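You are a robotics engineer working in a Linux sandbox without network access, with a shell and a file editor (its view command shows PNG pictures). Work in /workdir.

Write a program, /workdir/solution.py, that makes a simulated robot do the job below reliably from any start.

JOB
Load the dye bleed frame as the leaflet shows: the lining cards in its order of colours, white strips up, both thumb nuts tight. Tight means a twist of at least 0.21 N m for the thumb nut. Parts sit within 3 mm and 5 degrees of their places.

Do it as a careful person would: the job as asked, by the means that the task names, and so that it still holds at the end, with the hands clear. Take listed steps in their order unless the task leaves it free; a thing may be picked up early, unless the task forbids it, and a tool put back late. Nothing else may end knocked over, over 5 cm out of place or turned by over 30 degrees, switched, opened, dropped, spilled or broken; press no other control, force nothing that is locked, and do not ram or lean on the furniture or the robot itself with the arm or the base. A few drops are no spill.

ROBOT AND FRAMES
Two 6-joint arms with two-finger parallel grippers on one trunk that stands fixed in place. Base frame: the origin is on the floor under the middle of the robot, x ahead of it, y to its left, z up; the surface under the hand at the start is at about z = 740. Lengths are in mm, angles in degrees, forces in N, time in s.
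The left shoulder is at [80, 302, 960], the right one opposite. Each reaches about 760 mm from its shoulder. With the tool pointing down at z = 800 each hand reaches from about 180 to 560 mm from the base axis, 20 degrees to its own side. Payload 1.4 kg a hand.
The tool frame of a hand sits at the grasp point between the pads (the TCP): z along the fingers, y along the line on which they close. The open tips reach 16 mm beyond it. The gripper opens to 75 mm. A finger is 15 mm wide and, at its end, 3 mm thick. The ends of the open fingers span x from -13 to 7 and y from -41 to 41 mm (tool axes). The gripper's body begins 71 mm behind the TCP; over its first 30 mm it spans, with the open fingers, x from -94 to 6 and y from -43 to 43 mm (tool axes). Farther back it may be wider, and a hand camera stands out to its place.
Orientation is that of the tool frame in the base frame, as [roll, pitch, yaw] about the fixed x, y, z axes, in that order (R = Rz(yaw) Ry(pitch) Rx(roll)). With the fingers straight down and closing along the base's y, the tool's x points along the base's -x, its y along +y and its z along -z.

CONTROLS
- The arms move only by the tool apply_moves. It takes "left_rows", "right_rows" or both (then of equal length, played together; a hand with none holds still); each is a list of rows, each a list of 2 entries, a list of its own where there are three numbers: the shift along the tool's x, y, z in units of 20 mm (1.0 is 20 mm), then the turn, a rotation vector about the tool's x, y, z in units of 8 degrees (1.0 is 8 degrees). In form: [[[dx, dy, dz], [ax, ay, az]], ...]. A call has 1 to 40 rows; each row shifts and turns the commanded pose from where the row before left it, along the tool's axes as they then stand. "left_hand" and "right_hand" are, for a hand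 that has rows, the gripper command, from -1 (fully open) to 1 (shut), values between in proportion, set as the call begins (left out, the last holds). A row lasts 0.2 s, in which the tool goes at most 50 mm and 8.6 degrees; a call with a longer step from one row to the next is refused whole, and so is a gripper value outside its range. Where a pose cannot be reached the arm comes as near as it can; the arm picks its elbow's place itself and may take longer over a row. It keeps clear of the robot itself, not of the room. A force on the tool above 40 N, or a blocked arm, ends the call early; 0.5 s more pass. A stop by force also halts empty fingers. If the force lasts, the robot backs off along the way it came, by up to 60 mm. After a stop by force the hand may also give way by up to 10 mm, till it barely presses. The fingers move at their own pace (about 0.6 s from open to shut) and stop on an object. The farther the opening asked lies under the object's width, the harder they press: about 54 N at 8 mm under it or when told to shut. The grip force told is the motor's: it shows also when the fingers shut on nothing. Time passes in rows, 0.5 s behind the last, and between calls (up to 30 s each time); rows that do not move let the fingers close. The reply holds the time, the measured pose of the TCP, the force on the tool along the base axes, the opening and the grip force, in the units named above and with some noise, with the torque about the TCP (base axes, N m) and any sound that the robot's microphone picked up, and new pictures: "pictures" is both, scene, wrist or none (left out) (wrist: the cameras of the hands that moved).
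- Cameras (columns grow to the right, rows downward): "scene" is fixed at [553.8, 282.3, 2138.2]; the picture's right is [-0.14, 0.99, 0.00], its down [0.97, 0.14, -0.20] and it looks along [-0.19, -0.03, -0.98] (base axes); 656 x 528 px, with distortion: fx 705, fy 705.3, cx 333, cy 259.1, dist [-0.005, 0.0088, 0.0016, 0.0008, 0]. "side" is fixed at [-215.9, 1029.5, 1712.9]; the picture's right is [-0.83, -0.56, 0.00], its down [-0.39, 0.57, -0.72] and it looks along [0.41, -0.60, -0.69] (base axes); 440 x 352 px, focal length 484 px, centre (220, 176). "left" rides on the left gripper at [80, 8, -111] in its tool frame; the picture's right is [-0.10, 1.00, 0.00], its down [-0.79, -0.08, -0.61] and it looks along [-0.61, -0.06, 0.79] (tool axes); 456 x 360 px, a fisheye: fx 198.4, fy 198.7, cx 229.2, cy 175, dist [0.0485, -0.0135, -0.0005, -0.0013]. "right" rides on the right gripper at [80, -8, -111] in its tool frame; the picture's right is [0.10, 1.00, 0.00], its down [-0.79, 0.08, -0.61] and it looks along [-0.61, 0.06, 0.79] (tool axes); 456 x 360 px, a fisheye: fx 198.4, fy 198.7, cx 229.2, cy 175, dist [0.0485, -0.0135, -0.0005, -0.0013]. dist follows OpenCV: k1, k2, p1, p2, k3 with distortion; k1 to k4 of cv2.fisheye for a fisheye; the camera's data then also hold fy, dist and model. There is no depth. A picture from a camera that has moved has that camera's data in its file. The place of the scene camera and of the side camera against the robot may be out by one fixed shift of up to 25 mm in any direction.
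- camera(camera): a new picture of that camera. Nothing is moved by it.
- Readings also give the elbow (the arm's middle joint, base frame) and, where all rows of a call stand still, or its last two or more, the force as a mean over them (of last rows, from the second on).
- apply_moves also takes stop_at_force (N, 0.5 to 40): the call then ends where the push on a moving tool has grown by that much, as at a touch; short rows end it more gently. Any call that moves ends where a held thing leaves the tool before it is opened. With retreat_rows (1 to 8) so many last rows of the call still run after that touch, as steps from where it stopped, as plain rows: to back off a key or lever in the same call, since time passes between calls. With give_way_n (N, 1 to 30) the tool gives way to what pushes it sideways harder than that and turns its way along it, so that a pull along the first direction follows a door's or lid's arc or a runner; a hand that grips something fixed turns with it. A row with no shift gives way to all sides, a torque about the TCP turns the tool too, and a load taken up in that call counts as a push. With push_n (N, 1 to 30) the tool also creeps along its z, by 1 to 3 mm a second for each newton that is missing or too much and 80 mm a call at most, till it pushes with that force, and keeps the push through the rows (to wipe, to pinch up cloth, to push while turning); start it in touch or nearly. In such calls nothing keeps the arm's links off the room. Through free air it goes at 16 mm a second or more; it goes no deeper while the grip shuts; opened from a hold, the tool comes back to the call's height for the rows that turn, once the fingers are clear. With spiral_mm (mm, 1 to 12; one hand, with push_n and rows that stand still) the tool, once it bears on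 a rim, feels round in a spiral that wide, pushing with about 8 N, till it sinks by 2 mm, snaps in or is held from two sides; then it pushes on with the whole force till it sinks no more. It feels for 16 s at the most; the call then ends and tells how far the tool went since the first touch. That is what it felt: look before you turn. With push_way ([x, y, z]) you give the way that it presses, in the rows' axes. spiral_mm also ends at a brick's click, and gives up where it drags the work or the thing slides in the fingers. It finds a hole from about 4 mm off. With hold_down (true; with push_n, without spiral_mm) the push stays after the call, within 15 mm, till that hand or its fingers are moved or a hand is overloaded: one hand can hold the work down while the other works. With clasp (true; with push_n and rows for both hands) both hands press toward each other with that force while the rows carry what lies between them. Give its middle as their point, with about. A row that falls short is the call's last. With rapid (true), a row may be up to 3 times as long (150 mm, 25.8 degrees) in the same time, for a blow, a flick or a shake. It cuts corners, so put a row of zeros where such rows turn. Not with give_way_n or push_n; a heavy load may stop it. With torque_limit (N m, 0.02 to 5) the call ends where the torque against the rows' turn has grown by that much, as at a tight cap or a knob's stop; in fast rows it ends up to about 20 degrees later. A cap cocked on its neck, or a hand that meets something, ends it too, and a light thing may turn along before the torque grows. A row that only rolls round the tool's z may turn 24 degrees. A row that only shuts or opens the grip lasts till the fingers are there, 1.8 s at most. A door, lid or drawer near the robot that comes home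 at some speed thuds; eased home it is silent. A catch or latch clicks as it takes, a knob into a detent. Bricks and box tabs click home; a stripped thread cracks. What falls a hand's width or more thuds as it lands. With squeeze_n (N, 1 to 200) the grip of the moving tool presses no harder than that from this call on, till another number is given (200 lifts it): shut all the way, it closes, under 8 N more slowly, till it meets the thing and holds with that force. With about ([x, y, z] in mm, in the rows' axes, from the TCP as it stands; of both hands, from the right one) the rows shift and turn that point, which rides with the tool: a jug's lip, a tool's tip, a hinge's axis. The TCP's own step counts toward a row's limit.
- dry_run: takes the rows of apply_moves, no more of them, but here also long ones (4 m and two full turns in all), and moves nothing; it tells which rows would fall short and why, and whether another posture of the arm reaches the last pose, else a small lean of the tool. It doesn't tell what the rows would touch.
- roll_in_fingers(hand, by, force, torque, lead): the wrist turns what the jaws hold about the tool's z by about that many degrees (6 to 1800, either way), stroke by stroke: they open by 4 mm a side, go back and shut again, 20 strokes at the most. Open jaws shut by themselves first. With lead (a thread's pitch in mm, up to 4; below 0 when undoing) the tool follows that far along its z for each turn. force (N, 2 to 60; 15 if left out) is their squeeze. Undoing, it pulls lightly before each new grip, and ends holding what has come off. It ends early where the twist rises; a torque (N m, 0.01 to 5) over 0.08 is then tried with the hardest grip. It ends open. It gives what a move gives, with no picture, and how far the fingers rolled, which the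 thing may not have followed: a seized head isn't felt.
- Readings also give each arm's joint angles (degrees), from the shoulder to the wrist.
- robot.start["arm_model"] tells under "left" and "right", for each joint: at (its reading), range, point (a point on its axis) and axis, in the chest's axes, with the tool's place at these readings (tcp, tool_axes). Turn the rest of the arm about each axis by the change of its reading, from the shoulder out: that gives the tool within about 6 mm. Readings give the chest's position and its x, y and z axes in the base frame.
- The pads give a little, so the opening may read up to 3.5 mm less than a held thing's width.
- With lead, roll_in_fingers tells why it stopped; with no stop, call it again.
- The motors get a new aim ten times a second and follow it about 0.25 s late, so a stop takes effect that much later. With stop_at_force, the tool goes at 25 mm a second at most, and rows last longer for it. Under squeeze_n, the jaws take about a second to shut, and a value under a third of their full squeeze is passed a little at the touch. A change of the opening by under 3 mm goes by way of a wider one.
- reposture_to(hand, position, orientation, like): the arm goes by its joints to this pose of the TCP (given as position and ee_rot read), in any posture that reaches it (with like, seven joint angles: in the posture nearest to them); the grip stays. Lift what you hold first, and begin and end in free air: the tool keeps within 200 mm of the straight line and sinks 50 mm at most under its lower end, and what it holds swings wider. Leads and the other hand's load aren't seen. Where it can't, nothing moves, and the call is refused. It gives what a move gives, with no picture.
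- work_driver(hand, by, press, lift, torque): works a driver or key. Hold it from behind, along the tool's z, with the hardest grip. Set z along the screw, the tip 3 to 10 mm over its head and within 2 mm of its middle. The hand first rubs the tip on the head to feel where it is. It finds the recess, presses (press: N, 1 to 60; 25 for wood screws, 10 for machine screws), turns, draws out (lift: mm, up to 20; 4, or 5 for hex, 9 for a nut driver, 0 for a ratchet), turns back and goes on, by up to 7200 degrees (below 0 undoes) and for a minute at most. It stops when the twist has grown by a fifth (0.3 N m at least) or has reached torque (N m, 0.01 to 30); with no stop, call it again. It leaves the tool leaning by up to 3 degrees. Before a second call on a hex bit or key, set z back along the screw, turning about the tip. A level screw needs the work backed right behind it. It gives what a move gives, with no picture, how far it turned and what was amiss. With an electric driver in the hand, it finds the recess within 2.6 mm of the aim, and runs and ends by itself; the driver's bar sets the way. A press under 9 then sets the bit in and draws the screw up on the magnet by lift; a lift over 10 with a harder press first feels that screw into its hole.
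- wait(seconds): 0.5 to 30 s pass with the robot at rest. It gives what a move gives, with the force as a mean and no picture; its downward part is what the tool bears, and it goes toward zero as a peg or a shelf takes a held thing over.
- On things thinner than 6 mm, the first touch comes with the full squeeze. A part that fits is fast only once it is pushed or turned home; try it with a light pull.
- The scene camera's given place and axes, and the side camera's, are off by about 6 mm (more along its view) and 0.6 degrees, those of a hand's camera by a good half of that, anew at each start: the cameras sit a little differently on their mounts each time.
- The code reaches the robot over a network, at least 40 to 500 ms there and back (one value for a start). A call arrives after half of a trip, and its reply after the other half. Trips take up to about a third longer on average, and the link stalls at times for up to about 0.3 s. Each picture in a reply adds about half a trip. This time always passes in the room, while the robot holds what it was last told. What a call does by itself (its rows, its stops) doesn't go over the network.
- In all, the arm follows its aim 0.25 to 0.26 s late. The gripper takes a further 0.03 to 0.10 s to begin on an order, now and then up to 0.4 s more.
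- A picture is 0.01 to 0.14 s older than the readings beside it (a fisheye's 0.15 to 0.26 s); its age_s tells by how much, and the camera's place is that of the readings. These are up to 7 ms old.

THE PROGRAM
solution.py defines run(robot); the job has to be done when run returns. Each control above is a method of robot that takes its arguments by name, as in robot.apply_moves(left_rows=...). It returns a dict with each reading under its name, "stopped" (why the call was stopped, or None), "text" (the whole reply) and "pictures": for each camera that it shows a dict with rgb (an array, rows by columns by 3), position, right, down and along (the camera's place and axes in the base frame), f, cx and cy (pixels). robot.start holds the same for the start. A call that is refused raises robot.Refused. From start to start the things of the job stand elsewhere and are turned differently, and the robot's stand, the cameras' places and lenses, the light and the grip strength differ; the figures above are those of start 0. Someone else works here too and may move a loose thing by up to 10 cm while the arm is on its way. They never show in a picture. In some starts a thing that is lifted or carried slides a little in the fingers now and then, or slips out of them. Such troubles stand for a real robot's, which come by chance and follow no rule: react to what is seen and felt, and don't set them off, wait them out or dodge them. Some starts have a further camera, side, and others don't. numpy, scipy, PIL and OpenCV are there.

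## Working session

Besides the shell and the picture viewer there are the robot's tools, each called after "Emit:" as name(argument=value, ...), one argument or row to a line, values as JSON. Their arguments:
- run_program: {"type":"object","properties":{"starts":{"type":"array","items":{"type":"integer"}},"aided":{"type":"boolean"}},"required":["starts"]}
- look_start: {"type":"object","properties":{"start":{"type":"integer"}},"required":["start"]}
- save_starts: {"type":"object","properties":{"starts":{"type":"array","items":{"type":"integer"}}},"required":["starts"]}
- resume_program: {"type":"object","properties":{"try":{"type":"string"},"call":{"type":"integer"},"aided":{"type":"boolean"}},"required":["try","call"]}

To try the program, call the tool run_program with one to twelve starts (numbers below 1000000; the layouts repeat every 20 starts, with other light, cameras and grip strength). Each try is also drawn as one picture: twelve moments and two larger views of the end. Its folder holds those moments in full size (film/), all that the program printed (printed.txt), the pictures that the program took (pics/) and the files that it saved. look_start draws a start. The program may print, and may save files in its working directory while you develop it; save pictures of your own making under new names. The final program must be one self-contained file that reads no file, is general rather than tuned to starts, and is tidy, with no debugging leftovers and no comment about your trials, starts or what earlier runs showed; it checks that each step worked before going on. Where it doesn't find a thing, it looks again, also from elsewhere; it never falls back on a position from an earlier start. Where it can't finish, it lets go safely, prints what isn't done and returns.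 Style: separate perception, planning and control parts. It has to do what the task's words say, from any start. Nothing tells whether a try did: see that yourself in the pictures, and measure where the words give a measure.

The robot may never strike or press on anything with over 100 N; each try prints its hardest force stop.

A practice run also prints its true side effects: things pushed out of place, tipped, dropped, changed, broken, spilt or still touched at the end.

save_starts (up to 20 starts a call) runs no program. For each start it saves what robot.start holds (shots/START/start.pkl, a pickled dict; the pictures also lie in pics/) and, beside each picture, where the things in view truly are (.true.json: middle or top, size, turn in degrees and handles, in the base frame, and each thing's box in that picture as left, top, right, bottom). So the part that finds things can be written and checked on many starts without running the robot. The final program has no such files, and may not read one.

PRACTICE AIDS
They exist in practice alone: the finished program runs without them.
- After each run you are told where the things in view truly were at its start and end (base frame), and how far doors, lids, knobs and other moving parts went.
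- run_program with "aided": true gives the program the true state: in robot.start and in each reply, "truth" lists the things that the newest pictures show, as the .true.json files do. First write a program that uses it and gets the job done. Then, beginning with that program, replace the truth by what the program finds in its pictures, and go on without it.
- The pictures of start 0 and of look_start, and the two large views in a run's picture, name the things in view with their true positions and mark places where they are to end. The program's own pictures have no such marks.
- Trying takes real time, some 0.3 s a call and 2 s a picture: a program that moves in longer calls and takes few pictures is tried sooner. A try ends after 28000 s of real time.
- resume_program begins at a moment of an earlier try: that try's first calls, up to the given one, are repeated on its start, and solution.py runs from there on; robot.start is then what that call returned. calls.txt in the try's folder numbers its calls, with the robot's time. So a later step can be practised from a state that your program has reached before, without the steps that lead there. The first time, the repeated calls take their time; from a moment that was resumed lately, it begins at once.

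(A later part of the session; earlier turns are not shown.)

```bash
        if plan_grasp(builder, thing, world, onward)[0] > easiest + 3.2:
            nearer = self.ready(min(self.arms, key=lambda arm: distance_from(arm, thing.pose)))
            tray = world.drawable_tray(thing)
            if tray and plan_grasp(nearer, thing, world)[0] > 3.2:
                self.draw_nearer(nearer, tray, thing)
            if plan_grasp(builder, thing, world, onward)[0] > easiest + 3.5:
                cost, carrier, resting, places = min(
                    (plan_relay(arm, builder, thing, world, onward) for arm in self.arms if arm.calibration.done),
                    key=lambda plan: plan[0])
                if cost < np.inf:
                    self.pick_up(carrier, thing, resting)
                    self.put_down(carrier, places)
                    thing = world.loose[-1]
        self.pick_up(builder, thing, onward)
        return builder

    def nearest(self, kind):
        things = [thing for thing in self.world.loose if thing.kind is kind]
        if not things:
            raise Trouble(f"no {kind.name} is to be seen")
        return min(things, key=lambda thing: distance_from(self.builder, thing.pose))

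    # ---- building

    def fill(self, slot):
        arm, world = self.fetch(slot), self.world
        for _ in range(3):
            _, placement = plan_filling(arm, slot, arm.load.pose, world, Obstacles(world.shapes()))
            if not placement:
                raise Trouble(f"the {slot.kind.name} cannot be put in as it is held")
            course = Course(arm, slot, placement)
            planned = course.tool(world.base.pose, slot.gates[0].height + 6)
            self.go(arm, raised(arm, arm.calibration.joints(planned), 12 + (slot.kind is PIN) * 15))
            deck = self.watch(arm, 120)
            now = course.tool(deck, slot.gates[0].height + 6)
            if norm(as_step(inv(planned) @ now)) < 10 and joint_margin(arm.calibration.joints(now)) > 1:
                break
        for gate in slot.gates:
            deck = self.enter(course, gate, deck)
        if slot.kind is NUT:
            self.screw_down(arm, slot, deck)
        else:
            self.seat(course, deck)
        self.check_seat(arm, slot)
        world.built.append((slot.kind, slot.seat))

    def enter(self, course, gate, deck):
        """Leads the held part through a gate: aligns it above, lowers it, and feels round if it catches."""
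        arm, kind = course.arm, course.slot.kind
        slack = gate.across * np.sin(np.radians(tilt_of(course.placement.attitude)))
        mouth, through = gate.height + slack, gate.height - slack - 7
        for _ in range(MOST_TRIES):
            arm.glide(course.tool(deck, mouth + HOVER + 0.5), 5)
            for _ in range(5):
                deck = self.watch(arm)
                goal, point = course.tool(deck, mouth), arm.load.pose[:3, 3]
                if within(arm.aiming_miss(goal, point, HOVER)[0] / (1.4 * FINE)):
                    break
                arm.settle(goal, point, FINE, HOVER)
            arm.dip(point, height_of(deck) + mouth - 3.5)
            arm.glide(course.tool(deck, through), 1.5, in_touch=True)
            if course.excess(deck, gate) > -2.5 and kind not in CARDS.values():
                arm.stir(course.tool(deck, through), 4)
            deck = self.watch(arm)
            if course.excess(deck, gate) < -2:
                return deck
        raise Trouble(f"the {kind.name} does not go in")

    def seat(self, course, deck):
        arm, slot = course.arm, course.slot
        height = slot.seat[2, 3] + (-2.0 if slot.kind is PIN else course.placement.drop)
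        arm.glide(course.tool(deck, height), 3, in_touch=True)
        if height_of(arm.load_shape[1]) > height_of(deck) + height + 3:
            arm.dip(arm.load.pose[:3, 3], height_of(deck) + height)
        clear = course.tool(deck, slot.gates[0].height + 4)
        self.let_go(arm)
        arm.glide(clear, 6, in_touch=True)

    def check_seat(self, arm, slot):
        view = arm.look()
        seat = self.watch_base(arm, view) @ slot.seat
        found = fit_seated(view, slot.kind, seat, self.world.frame())
        miss = as_step(inv(seat) @ found.pose)
        if found.support < 0.4 or np.abs(miss[:3]).max() > 3.5 or norm(miss[3:5]) > 5:
            raise Trouble(f"the {slot.kind.name} does not sit right")

    def screw_down(self, arm, slot, deck):
        """Turns the nut stroke by stroke until it resists twice running at its seat."""
        axis, held = deck @ shift(*slot.seat[:2, 3]), arm.load.pose
        yaw, height = yaw_of(inv(axis) @ arm.load_shape[1]), (inv(axis) @ arm.load_shape[1])[2, 3]
        start, end = plan_stroke(arm, axis @ shift(z=height), held, yaw)
        start, resisted = min(start, max(end + 200, yaw)), 0

        def tool(angle, press=0.0):
            return axis @ shift(z=height - press) @ turn(z=angle) @ inv(held)

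        def swing(first, last, press):
            angles = np.linspace(first, last, int(abs(last - first) / 7.5) + 2)[1:]
            arm.follow([arm.calibration.joints(tool(angle, press)) for angle in angles], in_touch=True)

        for _ in range(60):
            began, twist = yaw, RISING_TWIST * resisted
            while yaw > end and twist < TIGHT_TWIST:
                step = 2.5 if twist >= RISING_TWIST else 10.0 if height < slot.seat[2, 3] + 3.6 else 100.0
                swing(yaw, max(end, yaw - step), 2.0)
                yaw, twist = max(end, yaw - step), arm.twist()
            resisted = (twist >= TIGHT_TWIST) * (1 + (resisted > 0 and began - yaw < 12))
            swing(yaw + 2 * (twist > RISING_TWIST), yaw + 2 * (twist > RISING_TWIST), 0.0)
            arm.load = None
            arm.open(opening_for(NUT))
            if resisted > 1:
                return arm.rise(22)
            held = inv(grip_on(NUT, 180 - tilt_of(held)))
            swing(yaw, start, 0.0)
            yaw, view = start, arm.look()
            found = fit_seated(view, NUT, axis @ shift(z=height), self.world.frame())
            if found.support < 0.4:
                raise Trouble("the thumb nut is not on its stud")
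            height = (inv(axis) @ found.pose)[2, 3]
            axis = shift(*(found.pose - axis)[:2, 3]) @ axis
            arm.settle(tool(yaw), held[:3, 3], LOOSE, tries=4)
            arm.shut(HANDLING[NUT].squeeze)
            if not arm.holds(NUT):
                raise Trouble("the fingers missed the thumb nut")
        raise Trouble("the thumb nut does not get tight")

    # ---- the whole

    def make_safe(self):
        """Puts down what the hands hold and lifts them clear."""
        for arm in self.arms:
            if np.abs(arm.joints - PARKED).max() > 5:
                if arm.load and not arm.holds(arm.load.kind):
                    arm.load = None
                if not arm.load and arm.opening < 60:
                    arm.open(arm.opening + 12)
                arm.rise(max(20.0, STUD_TOP + 30 - height_of(arm.pose)))
                if not arm.aim_known:
                    arm.take_aim()
                if arm.load:
                    self.put_down(arm, resting_places(arm.load.kind, self.world, arm, arm, lambda held: 0.0))

    def persist(self, step):
        """Does a step; after trouble, looks at the whole bench again and tries anew."""
        for attempt in range(MOST_TRIES):
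            try:
                if attempt or not self.scene:
                    self.make_safe()
                    self.survey()
                return step()
            except (Trouble, self.robot.Refused) as trouble:
                print(f"Trouble: {trouble}.")
        raise Trouble("nothing helped")

    def run(self):
        slots = None
        try:
            slots = assembly(self.persist(self.read_order))
            for slot in slots:
                self.persist(functools.partial(self.fill, slot))
            print("The frame is loaded and both thumb nuts are tight.")
        except Trouble:
            left = [slot.kind.name for slot in slots[len(self.world.built):]] if slots else ["every part"]
            print("Not done:", ", ".join(left))
            self.make_safe()
        for arm in self.arms:
            self.park(arm)


class Course:
    """The way of a held part down to its seat; `deck` is the base's pose as the hand sees it."""

    def __init__(self, arm, slot, placement):
        self.arm, self.slot, self.placement = arm, slot, placement

    def tool(self, deck, height):
        return deck @ shift(*self.slot.seat[:2, 3], height) @ self.placement.attitude @ inv(self.arm.load.pose)

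    def excess(self, deck, gate):
        """How far the highest of the corners that must pass is still above the gate."""
        return apply(inv(deck) @ self.arm.load_shape[1], gate.corners)[:, 2].max() - gate.height


def run(robot):
    Job(robot).run()
E
python3 - <<'E'
exec(open('/workdir/dev/ed.py').read())
f='47_world.py'
sub(f,"        self.full_sockets = list(PIN_SOCKETS)\n","        self.full_sockets, self.drawn_trays = list(PIN_SOCKETS), []\n")
sub(f,"    def on_bench(self",'''    def drawable_tray(self, thing):
        """The tray with rails that a part lies on, unless it has been drawn nearer before."""
        for tray in self.trays:
            if (tray.kind is TRAY and thing in self.lying_on(tray)
                    and all(norm(tray.pose[:2, 3] - place) > 150 for place in self.drawn_trays)):
                return tray
        return None

    def take(self, thing):
        self.loose.remove(thing)
        for tray in self.trays if thing.kind is PIN else []:
            place = apply(inv(tray.pose), thing.pose[:3, 3])[:2]
            self.full_sockets = [socket for socket in self.full_sockets if norm(place - socket) > 15]

    def on_bench(self''')
sub(f,"def fit_held(",'''def fit_seated(view, kind, seat, others):
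    """The fit of a part at or somewhat above its seat."""
    start = search(view, kind.solids, seat, [span(1), span(1), np.arange(-3, 3.1, 0.5), [0], [0], [0]], others)
    return fit(view, kind.solids, start, [1, 1, 3, 2, 2, 0.01 if kind.is_round else 1.5], others)


def fit_held(''')
sub('40_edges.py',"def project(picture, points):",'''def camera_pose(picture):
    return np.vstack([np.column_stack([picture[name] for name in ("right", "down", "along", "position")]), [0, 0, 0, 1]])


def project(picture, points):''')
sub('50_planning.py','''    """How to take a part to where `taker` can pick it up well: (cost, grasp, resting places)."""''','''    """How to take a part to where `taker` can pick it up well: (cost, carrier, onward cost, places)."""''')
sub('50_planning.py','return *plan_grasp(carrier, thing, world, resting, obstacles=obstacles), places','return plan_grasp(carrier, thing, world, resting, obstacles=obstacles)[0], carrier, resting, places')
sub('60_control.py','    def look(self):','''    def twist(self):
        """The torque against a clockwise turn about the vertical, from its part about the tool's z."""
        along = self.pose[:3, 2]
        return self.moment @ along / along[2]

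    def look(self):''')
E
cat > dev/trace.py <<'E'


# ---- development tracing
import time,traceback,pickle,os
np.set_printoptions(precision=2,suppress=True,linewidth=220)
OUT=open('out.txt','w');CLOCK=[0,0];JOB=[None];NP=[0];LAST=[None]
def say(*a): print('%6.1f #%d'%tuple(CLOCK),*a,file=OUT,flush=True)
def keep(view,items,tag,others=()):
    s=2;im=cv2.resize(view.rgb[:,:,::-1],None,fx=s,fy=s,interpolation=cv2.INTER_CUBIC)
    for solids,pose in items:
        o=visible_outline(view,solids,pose,[x for x in list(items)+list(others) if x[1] is not pose])
        for (u,v) in view.project(apply(pose,o[:,:3])): cv2.circle(im,(int(((u+.5)*s-.5)*4),int(((v+.5)*s-.5)*4)),2,(0,0,255),-1,cv2.LINE_AA,2)
    NP[0]+=1;n='v%03d_%s.jpg'%(NP[0],tag.replace(' ','')[:12]);cv2.imwrite(n,im[:520] if im.shape[0]<800 else im);return n[:4]
def wrapf(owner,name,after=None,before=None):
    f=owner[name] if isinstance(owner,dict) else getattr(owner,name)
    def g(*a,**k):
        if before: before(*a,**k)
        r=f(*a,**k)
        if after: after(r,*a,**k)
        return r
    if isinstance(owner,dict): owner[name]=g
    else: setattr(owner,name,g)
G=globals()
def _read(r,s,reply):
    CLOCK[0]=max(CLOCK[0],reply['t']);CLOCK[1]+=reply is not s.robot.start
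    t=reply.get('text','');i=t.find('chest axes');t=t[t.find(']]',i)+2:].strip() if i>=0 else ''
    t=' '.join(l for l in t.split('\n') if 'picture' not in l and l.strip())
    if t and reply is not s.robot.start: say('  TEXT',t[:200])
    if norm(s.force)>22: say('  FORCE',s.force)
wrapf(Arm,'read',_read)
VIEWS=[]
def _look(r,s): LAST[0]=r;VIEWS.append((CLOCK[1],s.side,r.picture,r.pose,s.calibration.mount,s.opening,s.joints))
wrapf(Arm,'look',_look)
FITS=[]
def _fit(tag):
    def after(r,view,kind,pose,*a,**k):
        if view.rgb.shape[0]>400: return
        others=[x for x in a if isinstance(x,list)][0]
        say('   ',tag,kind.name,as_step(inv(pose)@r.pose),'sup %.2f n %d z %.1f'%(r.support,r.count,height_of(r.pose)),keep(view,[(kind.solids,r.pose)],tag+kind.name,others))
        FITS.append((NP[0],tag,len(VIEWS)-1,kind.name,pose,r.pose,[([k_ for k_,v in KINDS.items() if v.solids is s][0],p) for s,p in others]))
    return after
KINDS={k.name:k for k in [BASE,PIN,PLATE,TOP_PLATE,WASHER,NUT,TRAY,PIN_TRAY,LEAFLET,RAIL]+list(CARDS.values())}
for n in('fit_level','fit_held','fit_seated'): wrapf(G,n,_fit(n[4:]))
wrapf(World,'sight',lambda r,w,view,thing,rough:say('sight',thing.kind.name,*((as_step(inv(thing.pose)@r.pose),'%.2f'%r.support) if r else ['NONE']),keep(view,[(thing.kind.solids,r.pose if r else thing.pose)],'sight',w.shapes_near(thing))))
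wrapf(Calibration,'solve',lambda r,c,*a:say('  cal',c.side,c.offsets,'misfit %.1f'%r[1],as_step(inv(camera_mount(c.side))@c.mount),len(c.mount_steps)))
wrapf(G,'camera_error',lambda r,*a:say('scene error',as_step(r)))
wrapf(World,'survey',lambda r,w,v:say('survey',[(t.kind.name[:5],)+tuple(int(x) for x in t.pose[:3,3]-[0,0,740]) for t in [w.base]+w.trays+w.loose if t.kind is not PIN],keep(v,w.shapes(),'survey')))
wrapf(G,'read_leaflet',lambda r,v,p:say('leaflet',r,keep(v,[(LEAFLET.solids,p)],'leaflet')))
wrapf(Job,'fill',before=lambda j,s:(say('=== FILL',len(j.world.built),s.kind.name),snapshot(j)))
wrapf(Job,'pick_up',before=lambda j,a,t,o:say('pick',a.side,t.kind.name,t.pose[:3,3]))
wrapf(Job,'put_down',before=lambda j,a,p:say('put down',a.side,len(p)))
wrapf(Job,'draw_nearer',before=lambda j,a,*p:say('draw',a.side))
wrapf(Job,'enter',before=lambda j,c,g,d:say(' enter',g.height,'tilt %.0f drop %.1f lean %.0f'%(tilt_of(c.placement.attitude),c.placement.drop,180-tilt_of(c.arm.load.pose))))
def _shut(r,a,q): say('  shut %.1f'%a.opening,'tips',apply(a.pose,fingertips(a.opening))[:,2]-BENCH,a.force)
wrapf(Arm,'shut',_shut)
wrapf(Arm,'stir',before=lambda a,*k:say('  STIR',a.force))
wrapf(Arm,'settle',lambda r,a,goal,point,tol,hover=0,**k:say('    settle',r,a.aiming_miss(goal,point,hover)[0]))
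wrapf(Course,'excess',lambda r,c,d,g:say('  excess %.1f'%r,apply(inv(d@c.slot.seat),c.arm.load_shape[1][:3,3]),c.arm.force))
wrapf(Job,'let_go',before=lambda j,a:say('  let go at',as_step(inv(j.world.base.pose)@a.load_shape[1]),a.force))
wrapf(Arm,'twist',lambda r,a:say('      twist %.2f'%r,a.moment,a.force,'yaw %.1f'%yaw_of(a.pose)))
_Tinit=Trouble.__init__
def _ti(s,*a): _Tinit(s,*a);say('!!! TROUBLE',*a)
Trouble.__init__=_ti
def snapshot(j):
    w=j.world;T=lambda t:(t.kind.name,t.pose)
    pickle.dump(dict(call=CLOCK[1],arms=[dict(aim=a.aim,lead_up=a.lead_up,lead_down=a.lead_down,cal={k:v for k,v in a.calibration.__dict__.items() if k!='sightings'}) for a in j.arms],err=j.scene_error,
        outline=w.outline,leaflet=T(w.leaflet),base=T(w.base),trays=[T(t) for t in w.trays],loose=[T(t) for t in w.loose],built=[(k.name,s) for k,s in w.built],sockets=w.full_sockets,drawn=w.drawn_trays),open('snap%02d.pkl'%len(w.built),'wb'))
def restore(j,path):
    d=pickle.load(open(path,'rb'));w=j.world;T=lambda t:Thing(KINDS[t[0]],t[1])
    for a,s in zip(j.arms,d['arms']): a.calibration.__dict__.update(s.pop('cal'));a.__dict__.update(s)
    j.scene_error=d['err'];w.outline=d['outline'];w.leaflet=T(d['leaflet']);w.base=T(d['base']);w.trays=[T(t) for t in d['trays']];w.loose=[T(t) for t in d['loose']];w.built=[(KINDS[k],s) for k,s in d['built']];w.full_sockets=d['sockets'];w.drawn_trays=d['drawn'];CLOCK[1]=d['call']
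    j.scene=True;j.read_order=lambda:list(CARDS)
    full=assembly;n=len(w.built);fill=j.fill;j.fill=lambda s,c=[0]:None if [x.seat.tolist() for x in full(list(CARDS))].index(s.seat.tolist())<n else fill(s)
class Stop(Exception): pass
def run(robot):
    j=Job(robot);JOB[0]=j
    if RESUME: restore(j,RESUME)
    cam=robot.camera
    def _stop(j,s):
        if len(j.world.built)>=LIMIT: raise Stop()
    wrapf(Job,'fill',before=_stop);wrapf(Job,'survey',lambda *a:CLOCK.__setitem__(1,CLOCK[1]+1))
    try: j.run()
    except Stop: pass
    except Exception: say(traceback.format_exc())
    say('END built',len(j.world.built),'cpu %.0f'%time.process_time())
    pickle.dump((VIEWS,FITS),open('views.pkl','wb'))
    print('\n'*1500)
E
cat > mk.sh <<'E'
#!/bin/sh
# mk.sh final | mk.sh [LIMIT [SNAPSHOT]]
cd /workdir
if [ "$1" = final ]; then cat src/*.py > solution.py
else (cat src/*.py dev/trace.py; echo "LIMIT=${1:-99};RESUME='$2'") > solution.py; fi
python3 -c "import ast;ast.parse(open('solution.py').read())"; python3 -m pyflakes solution.py 2>/dev/null | head
E
./mk.sh 7; wc -l src/*.py | tail -1; python3 -c "
import os;os.chdir('/workdir/tmp');exec(open('/workdir/solution.py').read())"
```

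```text
 1886 total
```

```bash
cd /workdir && ls && wc -l src/*.py dev/trace.py && cat mk.sh && cat dev/trace.py
```

```text
dev
mk.sh
pics
runs
shots
solution.py
src
start0
tmp
   83 src/10_geometry.py
   77 src/20_arm_model.py
  129 src/30_solids.py
   48 src/35_kit.py
  211 src/40_edges.py
  100 src/42_spotting.py
   73 src/45_calibration.py
  221 src/47_world.py
  353 src/50_planning.py
  185 src/60_control.py
  406 src/70_job.py
   87 dev/trace.py
 1973 total
#!/bin/sh
# mk.sh final | mk.sh [LIMIT [SNAPSHOT]]
cd /workdir
if [ "$1" = final ]; then cat src/*.py > solution.py
else (cat src/*.py dev/trace.py; echo "LIMIT=${1:-99};RESUME='$2'") > solution.py; fi
python3 -c "import ast;ast.parse(open('solution.py').read())"; python3 -m pyflakes solution.py 2>/dev/null | head


# ---- development tracing
import time,traceback,pickle,os
np.set_printoptions(precision=2,suppress=True,linewidth=220)
OUT=open('out.txt','w');CLOCK=[0,0];JOB=[None];NP=[0];LAST=[None]
def say(*a): print('%6.1f #%d'%tuple(CLOCK),*a,file=OUT,flush=True)
def keep(view,items,tag,others=()):
    s=2;im=cv2.resize(view.rgb[:,:,::-1],None,fx=s,fy=s,interpolation=cv2.INTER_CUBIC)
    for solids,pose in items:
        o=visible_outline(view,solids,pose,[x for x in list(items)+list(others) if x[1] is not pose])
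        for (u,v) in view.project(apply(pose,o[:,:3])): cv2.circle(im,(int(((u+.5)*s-.5)*4),int(((v+.5)*s-.5)*4)),2,(0,0,255),-1,cv2.LINE_AA,2)
    NP[0]+=1;n='v%03d_%s.jpg'%(NP[0],tag.replace(' ','')[:12]);cv2.imwrite(n,im[:520] if im.shape[0]<800 else im);return n[:4]
def wrapf(owner,name,after=None,before=None):
    f=owner[name] if isinstance(owner,dict) else getattr(owner,name)
    def g(*a,**k):
        if before: before(*a,**k)
        r=f(*a,**k)
        if after: after(r,*a,**k)
        return r
    if isinstance(owner,dict): owner[name]=g
    else: setattr(owner,name,g)
G=globals()
def _read(r,s,reply):
    CLOCK[0]=max(CLOCK[0],reply['t']);CLOCK[1]+=reply is not s.robot.start
    t=reply.get('text','');i=t.find('chest axes');t=t[t.find(']]',i)+2:].strip() if i>=0 else ''
    t=' '.join(l for l in t.split('\n') if 'picture' not in l and l.strip())
    if t and reply is not s.robot.start: say('  TEXT',t[:200])
    if norm(s.force)>22: say('  FORCE',s.force)
wrapf(Arm,'read',_read)
VIEWS=[]
def _look(r,s): LAST[0]=r;VIEWS.append((CLOCK[1],s.side,r.picture,r.pose,s.calibration.mount,s.opening,s.joints))
wrapf(Arm,'look',_look)
FITS=[]
def _fit(tag):
    def after(r,view,kind,pose,*a,**k):
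        if view.rgb.shape[0]>400: return
        others=[x for x in a if isinstance(x,list)][0]
        say('   ',tag,kind.name,as_step(inv(pose)@r.pose),'sup %.2f n %d z %.1f'%(r.support,r.count,height_of(r.pose)),keep(view,[(kind.solids,r.pose)],tag+kind.name,others))
        FITS.append((NP[0],tag,len(VIEWS)-1,kind.name,pose,r.pose,[([k_ for k_,v in KINDS.items() if v.solids is s][0],p) for s,p in others]))
    return after
KINDS={k.name:k for k in [BASE,PIN,PLATE,TOP_PLATE,WASHER,NUT,TRAY,PIN_TRAY,LEAFLET,RAIL]+list(CARDS.values())}
for n in('fit_level','fit_held','fit_seated'): wrapf(G,n,_fit(n[4:]))
wrapf(World,'sight',lambda r,w,view,thing,rough:say('sight',thing.kind.name,*((as_step(inv(thing.pose)@r.pose),'%.2f'%r.support) if r else ['NONE']),keep(view,[(thing.kind.solids,r.pose if r else thing.pose)],'sight',w.shapes_near(thing))))
wrapf(Calibration,'solve',lambda r,c,*a:say('  cal',c.side,c.offsets,'misfit %.1f'%r[1],as_step(inv(camera_mount(c.side))@c.mount),len(c.mount_steps)))
wrapf(G,'camera_error',lambda r,*a:say('scene error',as_step(r)))
wrapf(World,'survey',lambda r,w,v:say('survey',[(t.kind.name[:5],)+tuple(int(x) for x in t.pose[:3,3]-[0,0,740]) for t in [w.base]+w.trays+w.loose if t.kind is not PIN],keep(v,w.shapes(),'survey')))
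wrapf(G,'read_leaflet',lambda r,v,p:say('leaflet',r,keep(v,[(LEAFLET.solids,p)],'leaflet')))
wrapf(Job,'fill',before=lambda j,s:(say('=== FILL',len(j.world.built),s.kind.name),snapshot(j)))
wrapf(Job,'pick_up',before=lambda j,a,t,o:say('pick',a.side,t.kind.name,t.pose[:3,3]))
wrapf(Job,'put_down',before=lambda j,a,p:say('put down',a.side,len(p)))
wrapf(Job,'draw_nearer',before=lambda j,a,*p:say('draw',a.side))
wrapf(Job,'enter',before=lambda j,c,g,d:say(' enter',g.height,'tilt %.0f drop %.1f lean %.0f'%(tilt_of(c.placement.attitude),c.placement.drop,180-tilt_of(c.arm.load.pose))))
def _shut(r,a,q): say('  shut %.1f'%a.opening,'tips',apply(a.pose,fingertips(a.opening))[:,2]-BENCH,a.force)
wrapf(Arm,'shut',_shut)
wrapf(Arm,'stir',before=lambda a,*k:say('  STIR',a.force))
wrapf(Arm,'settle',lambda r,a,goal,point,tol,hover=0,**k:say('    settle',r,a.aiming_miss(goal,point,hover)[0]))
wrapf(Course,'excess',lambda r,c,d,g:say('  excess %.1f'%r,apply(inv(d@c.slot.seat),c.arm.load_shape[1][:3,3]),c.arm.force))
wrapf(Job,'let_go',before=lambda j,a:say('  let go at',as_step(inv(j.world.base.pose)@a.load_shape[1]),a.force))
wrapf(Arm,'twist',lambda r,a:say('      twist %.2f'%r,a.moment,a.force,'yaw %.1f'%yaw_of(a.pose)))
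_Tinit=Trouble.__init__
def _ti(s,*a): _Tinit(s,*a);say('!!! TROUBLE',*a)
Trouble.__init__=_ti
def snapshot(j):
    w=j.world;T=lambda t:(t.kind.name,t.pose)
    pickle.dump(dict(call=CLOCK[1],arms=[dict(aim=a.aim,lead_up=a.lead_up,lead_down=a.lead_down,cal={k:v for k,v in a.calibration.__dict__.items() if k!='sightings'}) for a in j.arms],err=j.scene_error,
        outline=w.outline,leaflet=T(w.leaflet),base=T(w.base),trays=[T(t) for t in w.trays],loose=[T(t) for t in w.loose],built=[(k.name,s) for k,s in w.built],sockets=w.full_sockets,drawn=w.drawn_trays),open('snap%02d.pkl'%len(w.built),'wb'))
def restore(j,path):
    d=pickle.load(open(path,'rb'));w=j.world;T=lambda t:Thing(KINDS[t[0]],t[1])
    for a,s in zip(j.arms,d['arms']): a.calibration.__dict__.update(s.pop('cal'));a.__dict__.update(s)
    j.scene_error=d['err'];w.outline=d['outline'];w.leaflet=T(d['leaflet']);w.base=T(d['base']);w.trays=[T(t) for t in d['trays']];w.loose=[T(t) for t in d['loose']];w.built=[(KINDS[k],s) for k,s in d['built']];w.full_sockets=d['sockets'];w.drawn_trays=d['drawn'];CLOCK[1]=d['call']
    j.scene=True;j.read_order=lambda:list(CARDS)
    full=assembly;n=len(w.built);fill=j.fill;j.fill=lambda s,c=[0]:None if [x.seat.tolist() for x in full(list(CARDS))].index(s.seat.tolist())<n else fill(s)
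class Stop(Exception): pass
def run(robot):
    j=Job(robot);JOB[0]=j
    if RESUME: restore(j,RESUME)
    cam=robot.camera
    def _stop(j,s):
        if len(j.world.built)>=LIMIT: raise Stop()
    wrapf(Job,'fill',before=_stop);wrapf(Job,'survey',lambda *a:CLOCK.__setitem__(1,CLOCK[1]+1))
    try: j.run()
    except Stop: pass
    except Exception: say(traceback.format_exc())
    say('END built',len(j.world.built),'cpu %.0f'%time.process_time())
    pickle.dump((VIEWS,FITS),open('views.pkl','wb'))
    print('\n'*1500)
```

```bash
cd /workdir && cat src/70_job.py
```

```text
# ======================================================================================
# Control: the job, step by step.
# ======================================================================================

FINE, LOOSE = np.array([0.55, 0.55, 2.0, 1.5, 1.5, 1.0]), np.array([1.0, 1.0, 1.5, 1.5, 1.5, 1.5])
HOVER = 3.0
CALIBRATION_LOOKS = [(0, 10, 150), (60, 10, 125), (-60, 10, 125), (0, 0, 110), (0, 30, 125)]
TIGHT_TWIST, RISING_TWIST = 0.48, 0.17
MOST_TRIES = 6


class Job:
    def __init__(self, robot):
        self.robot, self.world = robot, World()
        self.arms = [Arm(robot, side) for side in ("left", "right")]
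        self.scene, self.scene_error = None, np.eye(4)

    # ---- getting about

    def go(self, arm, joints):
        for other in self.arms:
            if other is not arm:
                self.park(other)
        self.travel(arm, joints)

    def travel(self, arm, joints):
        arm.follow(plan_route(arm, joints, arm.spheres(), Obstacles(self.world.shapes())))

    def park(self, arm):
        if np.abs(arm.joints - PARKED).max() > 5:
            self.travel(arm, PARKED)
        if not arm.aim_known:
            arm.take_aim()

    def look_at(self, arm, target, yaw, lean, distance):
        joints = viewpoint(arm, target, yaw, lean, distance, Obstacles(self.world.shapes()))
        if joints is None:
            return None
        self.go(arm, joints)
        return arm.look()

    @property
    def builder(self):
        return min(self.arms, key=lambda arm: distance_from(arm, self.world.base.pose))

    # ---- looking round

    def survey(self):
        for arm in self.arms:
            self.park(arm)
        picture = self.robot.camera(camera="scene")["pictures"]["scene"]
        self.scene = View(picture, camera_pose(picture) @ self.scene_error)
        self.world.survey(self.scene)

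    def calibrate(self, arm):
        """Finds the arm's errors from several looks at the big things near it."""
        world, calibration, first = self.world, arm.calibration, not any(one.calibration.done for one in self.arms)
        things = sorted(world.trays, key=lambda tray: distance_from(arm, tray.pose) + 150 * (tray.kind is PIN_TRAY))
        things = [world.base] * (arm is self.builder) + things
        expected = {thing: thing.pose for thing in things if thing is things[0] or distance_from(arm, thing.pose) < 620}
        looks = [(things[0], look) for look in CALIBRATION_LOOKS] + [(thing, (0, 0, 150)) for thing in list(expected)[1:]]
        calibration.sightings, misfit, poses = [], np.inf, {}
        arm.open(FULL_OPENING)
        for thing, (yaw, lean, distance) in looks:
            view = self.look_at(arm, thing.pose[:3, 3] + 15 * UP, yaw, lean, distance + 0.25 * (thing.kind.width - 96))
            if view:
                calibration.see_fingers(view.picture, arm.opening)
                found = world.sight(view, thing, len(calibration.sightings) < 2 or thing not in poses)
                if found:
                    calibration.add(thing, arm.joints, view, found)
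                    if abs(wrap(yaw_of(found.pose) - yaw_of(expected[thing]))) > 90:
                        expected[thing] = expected[thing] @ turn(z=180)
                    poses, misfit = calibration.solve({one: expected[one] for one, *_ in calibration.sightings}, 25 if first else 5)
                    for one, pose in poses.items():
                        world.move(one, pose)
        if len(calibration.sightings) < 3 or misfit > 12:
            raise Trouble(f"the {arm.side} arm's looks do not agree")
        calibration.done = True
        if first:
            error = camera_error(self.scene, expected, poses)
            self.scene_error = self.scene_error @ error
            self.scene = View(self.scene.picture, self.scene.pose @ error)
            world.survey(self.scene)

    def ready(self, arm):
        if not arm.calibration.done:
            self.calibrate(arm)
        return arm

    def read_order(self):
        arm, pose = self.ready(self.builder), self.world.leaflet.pose
        for lean, distance in ((50, 230), (40, 270), (58, 200)):
            outward = np.degrees(np.arctan2(*(pose[:2, 3] - mirrored(arm.side, shift(*SHOULDER))[:2, 3])[::-1]))
            view = self.look_at(arm, apply(pose, [26, 0, 0]), -outward, lean, distance)
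            colours = view and read_leaflet(view, pose)
            if colours:
                return colours
        colours = read_leaflet(self.scene, pose)
        if not colours:
            raise Trouble("the leaflet cannot be read")
        return colours

    def find(self, arm, thing, doubt):
        """Looks where a loose part lies; tells how much higher it seems than what it rests on."""
        found = self.world.locate(arm.look(), thing, doubt)
        if not found:
            raise Trouble(f"the {thing.kind.name} is not where it was")
        height = height_of(thing.pose) if thing.kind is PIN else self.world.support(thing.kind, found.pose)
        thing.pose = levelled(found.pose, height)
        return height_of(found.pose) - height

    def watch_load(self, arm, view):
        if not arm.holds(arm.load.kind):
            raise Trouble(f"the {arm.load.kind.name} has left the fingers")
        found = fit_held(view, arm.load.kind, arm.load_shape[1], self.world.frame())
        if found.support > 0.4:
            arm.load.pose = inv(arm.pose) @ found.pose

    def watch_base(self, arm, view, doubt=5.0):
        """The base's pose as the hand sees it just now."""
        base = self.world.base
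        found = self.world.locate(view, base, doubt, [arm.load_shape] if arm.load else [])
        if not found:
            raise Trouble("the base is not where it was")
        base.pose = levelled(found.pose, 0.0)
        return found.pose

    def watch(self, arm, doubt=5.0):
        view = arm.look()
        self.watch_load(arm, view)
        return self.watch_base(arm, view, doubt)

    # ---- picking up and putting down

    def close_on(self, arm, thing, grasp, sag):
        tool, rise = grasp.tool(thing, self.world)
        tool = shift(z=sag) @ tool
        arm.glide(shift(z=4) @ tool, 5)
        arm.settle(tool, ORIGIN, LOOSE, 4, tries=5)
        depth = height_of(tool) - 3 * (rise > 0)
        for _ in range(3):
            arm.dip(ORIGIN, depth)
            if rise > 0 or abs(height_of(arm.pose) - depth) < 1.3:
                break
        arm.shut(HANDLING[thing.kind].squeeze)
        if not arm.holds(thing.kind):
            raise Trouble(f"the fingers missed the {thing.kind.name}")

    def pick_up(self, arm, thing, onward):
        kind, world = thing.kind, self.world
        for doubt in (30, 10, 10):
            _, grasp = plan_grasp(arm, thing, world, onward)
            if not grasp:
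                raise Trouble(f"the {kind.name} cannot be gripped")
            planned = grasp.tool(thing, world)[0]
            self.go(arm, raised(arm, arm.calibration.joints(planned), 45))
            if abs(arm.opening - opening_for(kind)) > 1.5:
                arm.open(opening_for(kind))
            sag = self.find(arm, thing, doubt)
            tool = shift(z=sag) @ grasp.tool(thing, world)[0]
            if norm((tool - planned)[:3, 3]) < 12 and joint_margin(arm.calibration.joints(shift(z=18) @ tool)) > 1:
                break
        arm.glide(shift(z=18) @ tool)
        sag = self.find(arm, thing, 5)
        self.close_on(arm, thing, grasp, sag)
        held = inv(arm.pose) @ shift(z=sag) @ thing.pose @ turn(z=grasp.yaw)
        arm.load = Thing(kind, shift(y=-apply(held, (HANDLING[kind].tips + 4) * UP)[1]) @ held)
        world.take(thing)
        arm.rise(24, 5)
        self.watch_load(arm, arm.look())

    def let_go(self, arm):
        """Opens the fingers, first easing the arm so that it does not spring."""
        kind, arm.load = arm.load.kind, None
        arm.open(kind.width + 10)

    def put_down(self, arm, places):
        """Lays the held part at the best of some resting places."""
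        kind, held = arm.load.kind, arm.load.pose
        _, plan = plan_rest(arm, kind, held, places, Obstacles(self.world.shapes()))
        if not plan:
            raise Trouble(f"there is no room for the {kind.name}")
        seat, placement = plan
        self.go(arm, arm.calibration.joints(shift(z=15 + placement.drop) @ seat @ placement.attitude @ inv(held)))
        self.watch_load(arm, arm.look())
        tool = seat @ placement.attitude @ inv(arm.load.pose)
        arm.glide(shift(z=5) @ tool, 5)
        arm.settle(tool, arm.load.pose[:3, 3], 1.5 * LOOSE, 5, tries=3)
        arm.dip(arm.load.pose[:3, 3], height_of(seat) - 1.5)
        self.world.loose.append(Thing(kind, levelled(arm.load_shape[1], height_of(seat))))
        self.let_go(arm)
        arm.rise(25)

    def draw_nearer(self, arm, tray, thing):
        """Draws a tray a little toward the arm by one of its rails."""
        world = self.world
        view = self.look_at(arm, tray.pose[:3, 3], 0, 5, 150)
        found = view and world.locate(view, tray, 25)
        if found:
            world.move(tray, levelled(found.pose, 0.0))
            _, plan = plan_drawing(arm, tray, thing, world)
            if plan:
                rail, grasp, draw = plan
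                arm.open(opening_for(RAIL))
                self.go(arm, arm.calibration.joints(shift(z=20) @ grasp.tool(rail, world)[0]))
                found = world.locate(arm.look(), tray, 5) or found
                rail.pose = levelled(found.pose, 0.0) @ inv(tray.pose) @ rail.pose
                self.close_on(arm, rail, grasp, height_of(found.pose))
                start = arm.pose
                world.drawn_trays.append(tray.pose[:2, 3])
                arm.glide(draw @ start, 4, in_touch=True)
                arm.open(opening_for(RAIL))
                world.move(tray, levelled(arm.pose @ inv(start) @ tray.pose, 0.0))
                arm.rise(25)

    def fetch(self, slot):
        """Gets a part for the slot into the building hand, by way of a better place if need be."""
        world, builder = self.world, self.ready(self.builder)
        thing = self.nearest(slot.kind)
        onward = filling_cost(builder, slot, world)
        easiest = min(onward(held) for _, _, held in grips_for(slot.kind, True))
        if plan_grasp(builder, thing, world, onward)[0] > easiest + 3.2:
            nearer = self.ready(min(self.arms, key=lambda arm: distance_from(arm, thing.pose)))
            tray = world.drawable_tray(thing)
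            if tray and plan_grasp(nearer, thing, world)[0] > 3.2:
                self.draw_nearer(nearer, tray, thing)
            if plan_grasp(builder, thing, world, onward)[0] > easiest + 3.5:
                cost, carrier, resting, places = min(
                    (plan_relay(arm, builder, thing, world, onward) for arm in self.arms if arm.calibration.done),
                    key=lambda plan: plan[0])
                if cost < np.inf:
                    self.pick_up(carrier, thing, resting)
                    self.put_down(carrier, places)
                    thing = world.loose[-1]
        self.pick_up(builder, thing, onward)
        return builder

    def nearest(self, kind):
        things = [thing for thing in self.world.loose if thing.kind is kind]
        if not things:
            raise Trouble(f"no {kind.name} is to be seen")
        return min(things, key=lambda thing: distance_from(self.builder, thing.pose))

    # ---- building

    def fill(self, slot):
        arm, world = self.fetch(slot), self.world
        for _ in range(3):
            _, placement = plan_filling(arm, slot, arm.load.pose, world, Obstacles(world.shapes()))
            if not placement:
                raise Trouble(f"the {slot.kind.name} cannot be put in as it is held")
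            course = Course(arm, slot, placement)
            planned = course.tool(world.base.pose, slot.gates[0].height + 6)
            self.go(arm, raised(arm, arm.calibration.joints(planned), 12 + (slot.kind is PIN) * 15))
            deck = self.watch(arm, 120)
            now = course.tool(deck, slot.gates[0].height + 6)
            if norm(as_step(inv(planned) @ now)) < 10 and joint_margin(arm.calibration.joints(now)) > 1:
                break
        for gate in slot.gates:
            deck = self.enter(course, gate, deck)
        if slot.kind is NUT:
            self.screw_down(arm, slot, deck)
        else:
            self.seat(course, deck)
        self.check_seat(arm, slot)
        world.built.append((slot.kind, slot.seat))

    def enter(self, course, gate, deck):
        """Leads the held part through a gate: aligns it above, lowers it, and feels round if it catches."""
        arm, kind = course.arm, course.slot.kind
        slack = gate.across * np.sin(np.radians(tilt_of(course.placement.attitude)))
        mouth, through = gate.height + slack, gate.height - slack - 7
        for _ in range(MOST_TRIES):
            arm.glide(course.tool(deck, mouth + HOVER + 0.5), 5)
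            for _ in range(5):
                deck = self.watch(arm)
                goal, point = course.tool(deck, mouth), arm.load.pose[:3, 3]
                if within(arm.aiming_miss(goal, point, HOVER)[0] / (1.4 * FINE)):
                    break
                arm.settle(goal, point, FINE, HOVER)
            arm.dip(point, height_of(deck) + mouth - 3.5)
            arm.glide(course.tool(deck, through), 1.5, in_touch=True)
            if course.excess(deck, gate) > -2.5 and kind not in CARDS.values():
                arm.stir(course.tool(deck, through), 4)
            deck = self.watch(arm)
            if course.excess(deck, gate) < -2:
                return deck
        raise Trouble(f"the {kind.name} does not go in")

    def seat(self, course, deck):
        arm, slot = course.arm, course.slot
        height = slot.seat[2, 3] + (-2.0 if slot.kind is PIN else course.placement.drop)
        arm.glide(course.tool(deck, height), 3, in_touch=True)
        if height_of(arm.load_shape[1]) > height_of(deck) + height + 3:
            arm.dip(arm.load.pose[:3, 3], height_of(deck) + height)
        clear = course.tool(deck, slot.gates[0].height + 4)
        self.let_go(arm)
        arm.glide(clear, 6, in_touch=True)

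    def check_seat(self, arm, slot):
        view = arm.look()
        seat = self.watch_base(arm, view) @ slot.seat
        found = fit_seated(view, slot.kind, seat, self.world.frame())
        miss = as_step(inv(seat) @ found.pose)
        if found.support < 0.4 or np.abs(miss[:3]).max() > 3.5 or norm(miss[3:5]) > 5:
            raise Trouble(f"the {slot.kind.name} does not sit right")

    def screw_down(self, arm, slot, deck):
        """Turns the nut stroke by stroke until it resists twice running at its seat."""
        axis, held = deck @ shift(*slot.seat[:2, 3]), arm.load.pose
        yaw, height = yaw_of(inv(axis) @ arm.load_shape[1]), (inv(axis) @ arm.load_shape[1])[2, 3]
        start, end = plan_stroke(arm, axis @ shift(z=height), held, yaw)
        start, resisted = min(start, max(end + 200, yaw)), 0

        def tool(angle, press=0.0):
            return axis @ shift(z=height - press) @ turn(z=angle) @ inv(held)

        def swing(first, last, press):
            angles = np.linspace(first, last, int(abs(last - first) / 7.5) + 2)[1:]
            arm.follow([arm.calibration.joints(tool(angle, press)) for angle in angles], in_touch=True)

        for _ in range(60):
            began, twist = yaw, RISING_TWIST * resisted
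            while yaw > end and twist < TIGHT_TWIST:
                step = 2.5 if twist >= RISING_TWIST else 10.0 if height < slot.seat[2, 3] + 3.6 else 100.0
                swing(yaw, max(end, yaw - step), 2.0)
                yaw, twist = max(end, yaw - step), arm.twist()
            resisted = (twist >= TIGHT_TWIST) * (1 + (resisted > 0 and began - yaw < 12))
            swing(yaw + 2 * (twist > RISING_TWIST), yaw + 2 * (twist > RISING_TWIST), 0.0)
            arm.load = None
            arm.open(opening_for(NUT))
            if resisted > 1:
                return arm.rise(22)
            held = inv(grip_on(NUT, 180 - tilt_of(held)))
            swing(yaw, start, 0.0)
            yaw, view = start, arm.look()
            found = fit_seated(view, NUT, axis @ shift(z=height), self.world.frame())
            if found.support < 0.4:
                raise Trouble("the thumb nut is not on its stud")
            height = (inv(axis) @ found.pose)[2, 3]
            axis = shift(*(found.pose - axis)[:2, 3]) @ axis
            arm.settle(tool(yaw), held[:3, 3], LOOSE, tries=4)
            arm.shut(HANDLING[NUT].squeeze)
            if not arm.holds(NUT):
                raise Trouble("the fingers missed the thumb nut")
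        raise Trouble("the thumb nut does not get tight")

    # ---- the whole

    def make_safe(self):
        """Puts down what the hands hold and lifts them clear."""
        for arm in self.arms:
            if np.abs(arm.joints - PARKED).max() > 5:
                if arm.load and not arm.holds(arm.load.kind):
                    arm.load = None
                if not arm.load and arm.opening < 60:
                    arm.open(arm.opening + 12)
                arm.rise(max(20.0, STUD_TOP + 30 - height_of(arm.pose)))
                if not arm.aim_known:
                    arm.take_aim()
                if arm.load:
                    self.put_down(arm, resting_places(arm.load.kind, self.world, arm, arm, lambda held: 0.0))

    def persist(self, step):
        """Does a step; after trouble, looks at the whole bench again and tries anew."""
        for attempt in range(MOST_TRIES):
            try:
                if attempt or not self.scene:
                    self.make_safe()
                    self.survey()
                return step()
            except (Trouble, self.robot.Refused) as trouble:
                print(f"Trouble: {trouble}.")
        raise Trouble("nothing helped")

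    def run(self):
        slots = None
        try:
            slots = assembly(self.persist(self.read_order))
            for slot in slots:
                self.persist(functools.partial(self.fill, slot))
            print("The frame is loaded and both thumb nuts are tight.")
        except Trouble:
            left = [slot.kind.name for slot in slots[len(self.world.built):]] if slots else ["every part"]
            print("Not done:", ", ".join(left))
            self.make_safe()
        for arm in self.arms:
            self.park(arm)


class Course:
    """The way of a held part down to its seat; `deck` is the base's pose as the hand sees it."""

    def __init__(self, arm, slot, placement):
        self.arm, self.slot, self.placement = arm, slot, placement

    def tool(self, deck, height):
        return deck @ shift(*self.slot.seat[:2, 3], height) @ self.placement.attitude @ inv(self.arm.load.pose)

    def excess(self, deck, gate):
        """How far the highest of the corners that must pass is still above the gate."""
        return apply(inv(deck) @ self.arm.load_shape[1], gate.corners)[:, 2].max() - gate.height


def run(robot):
    Job(robot).run()
```

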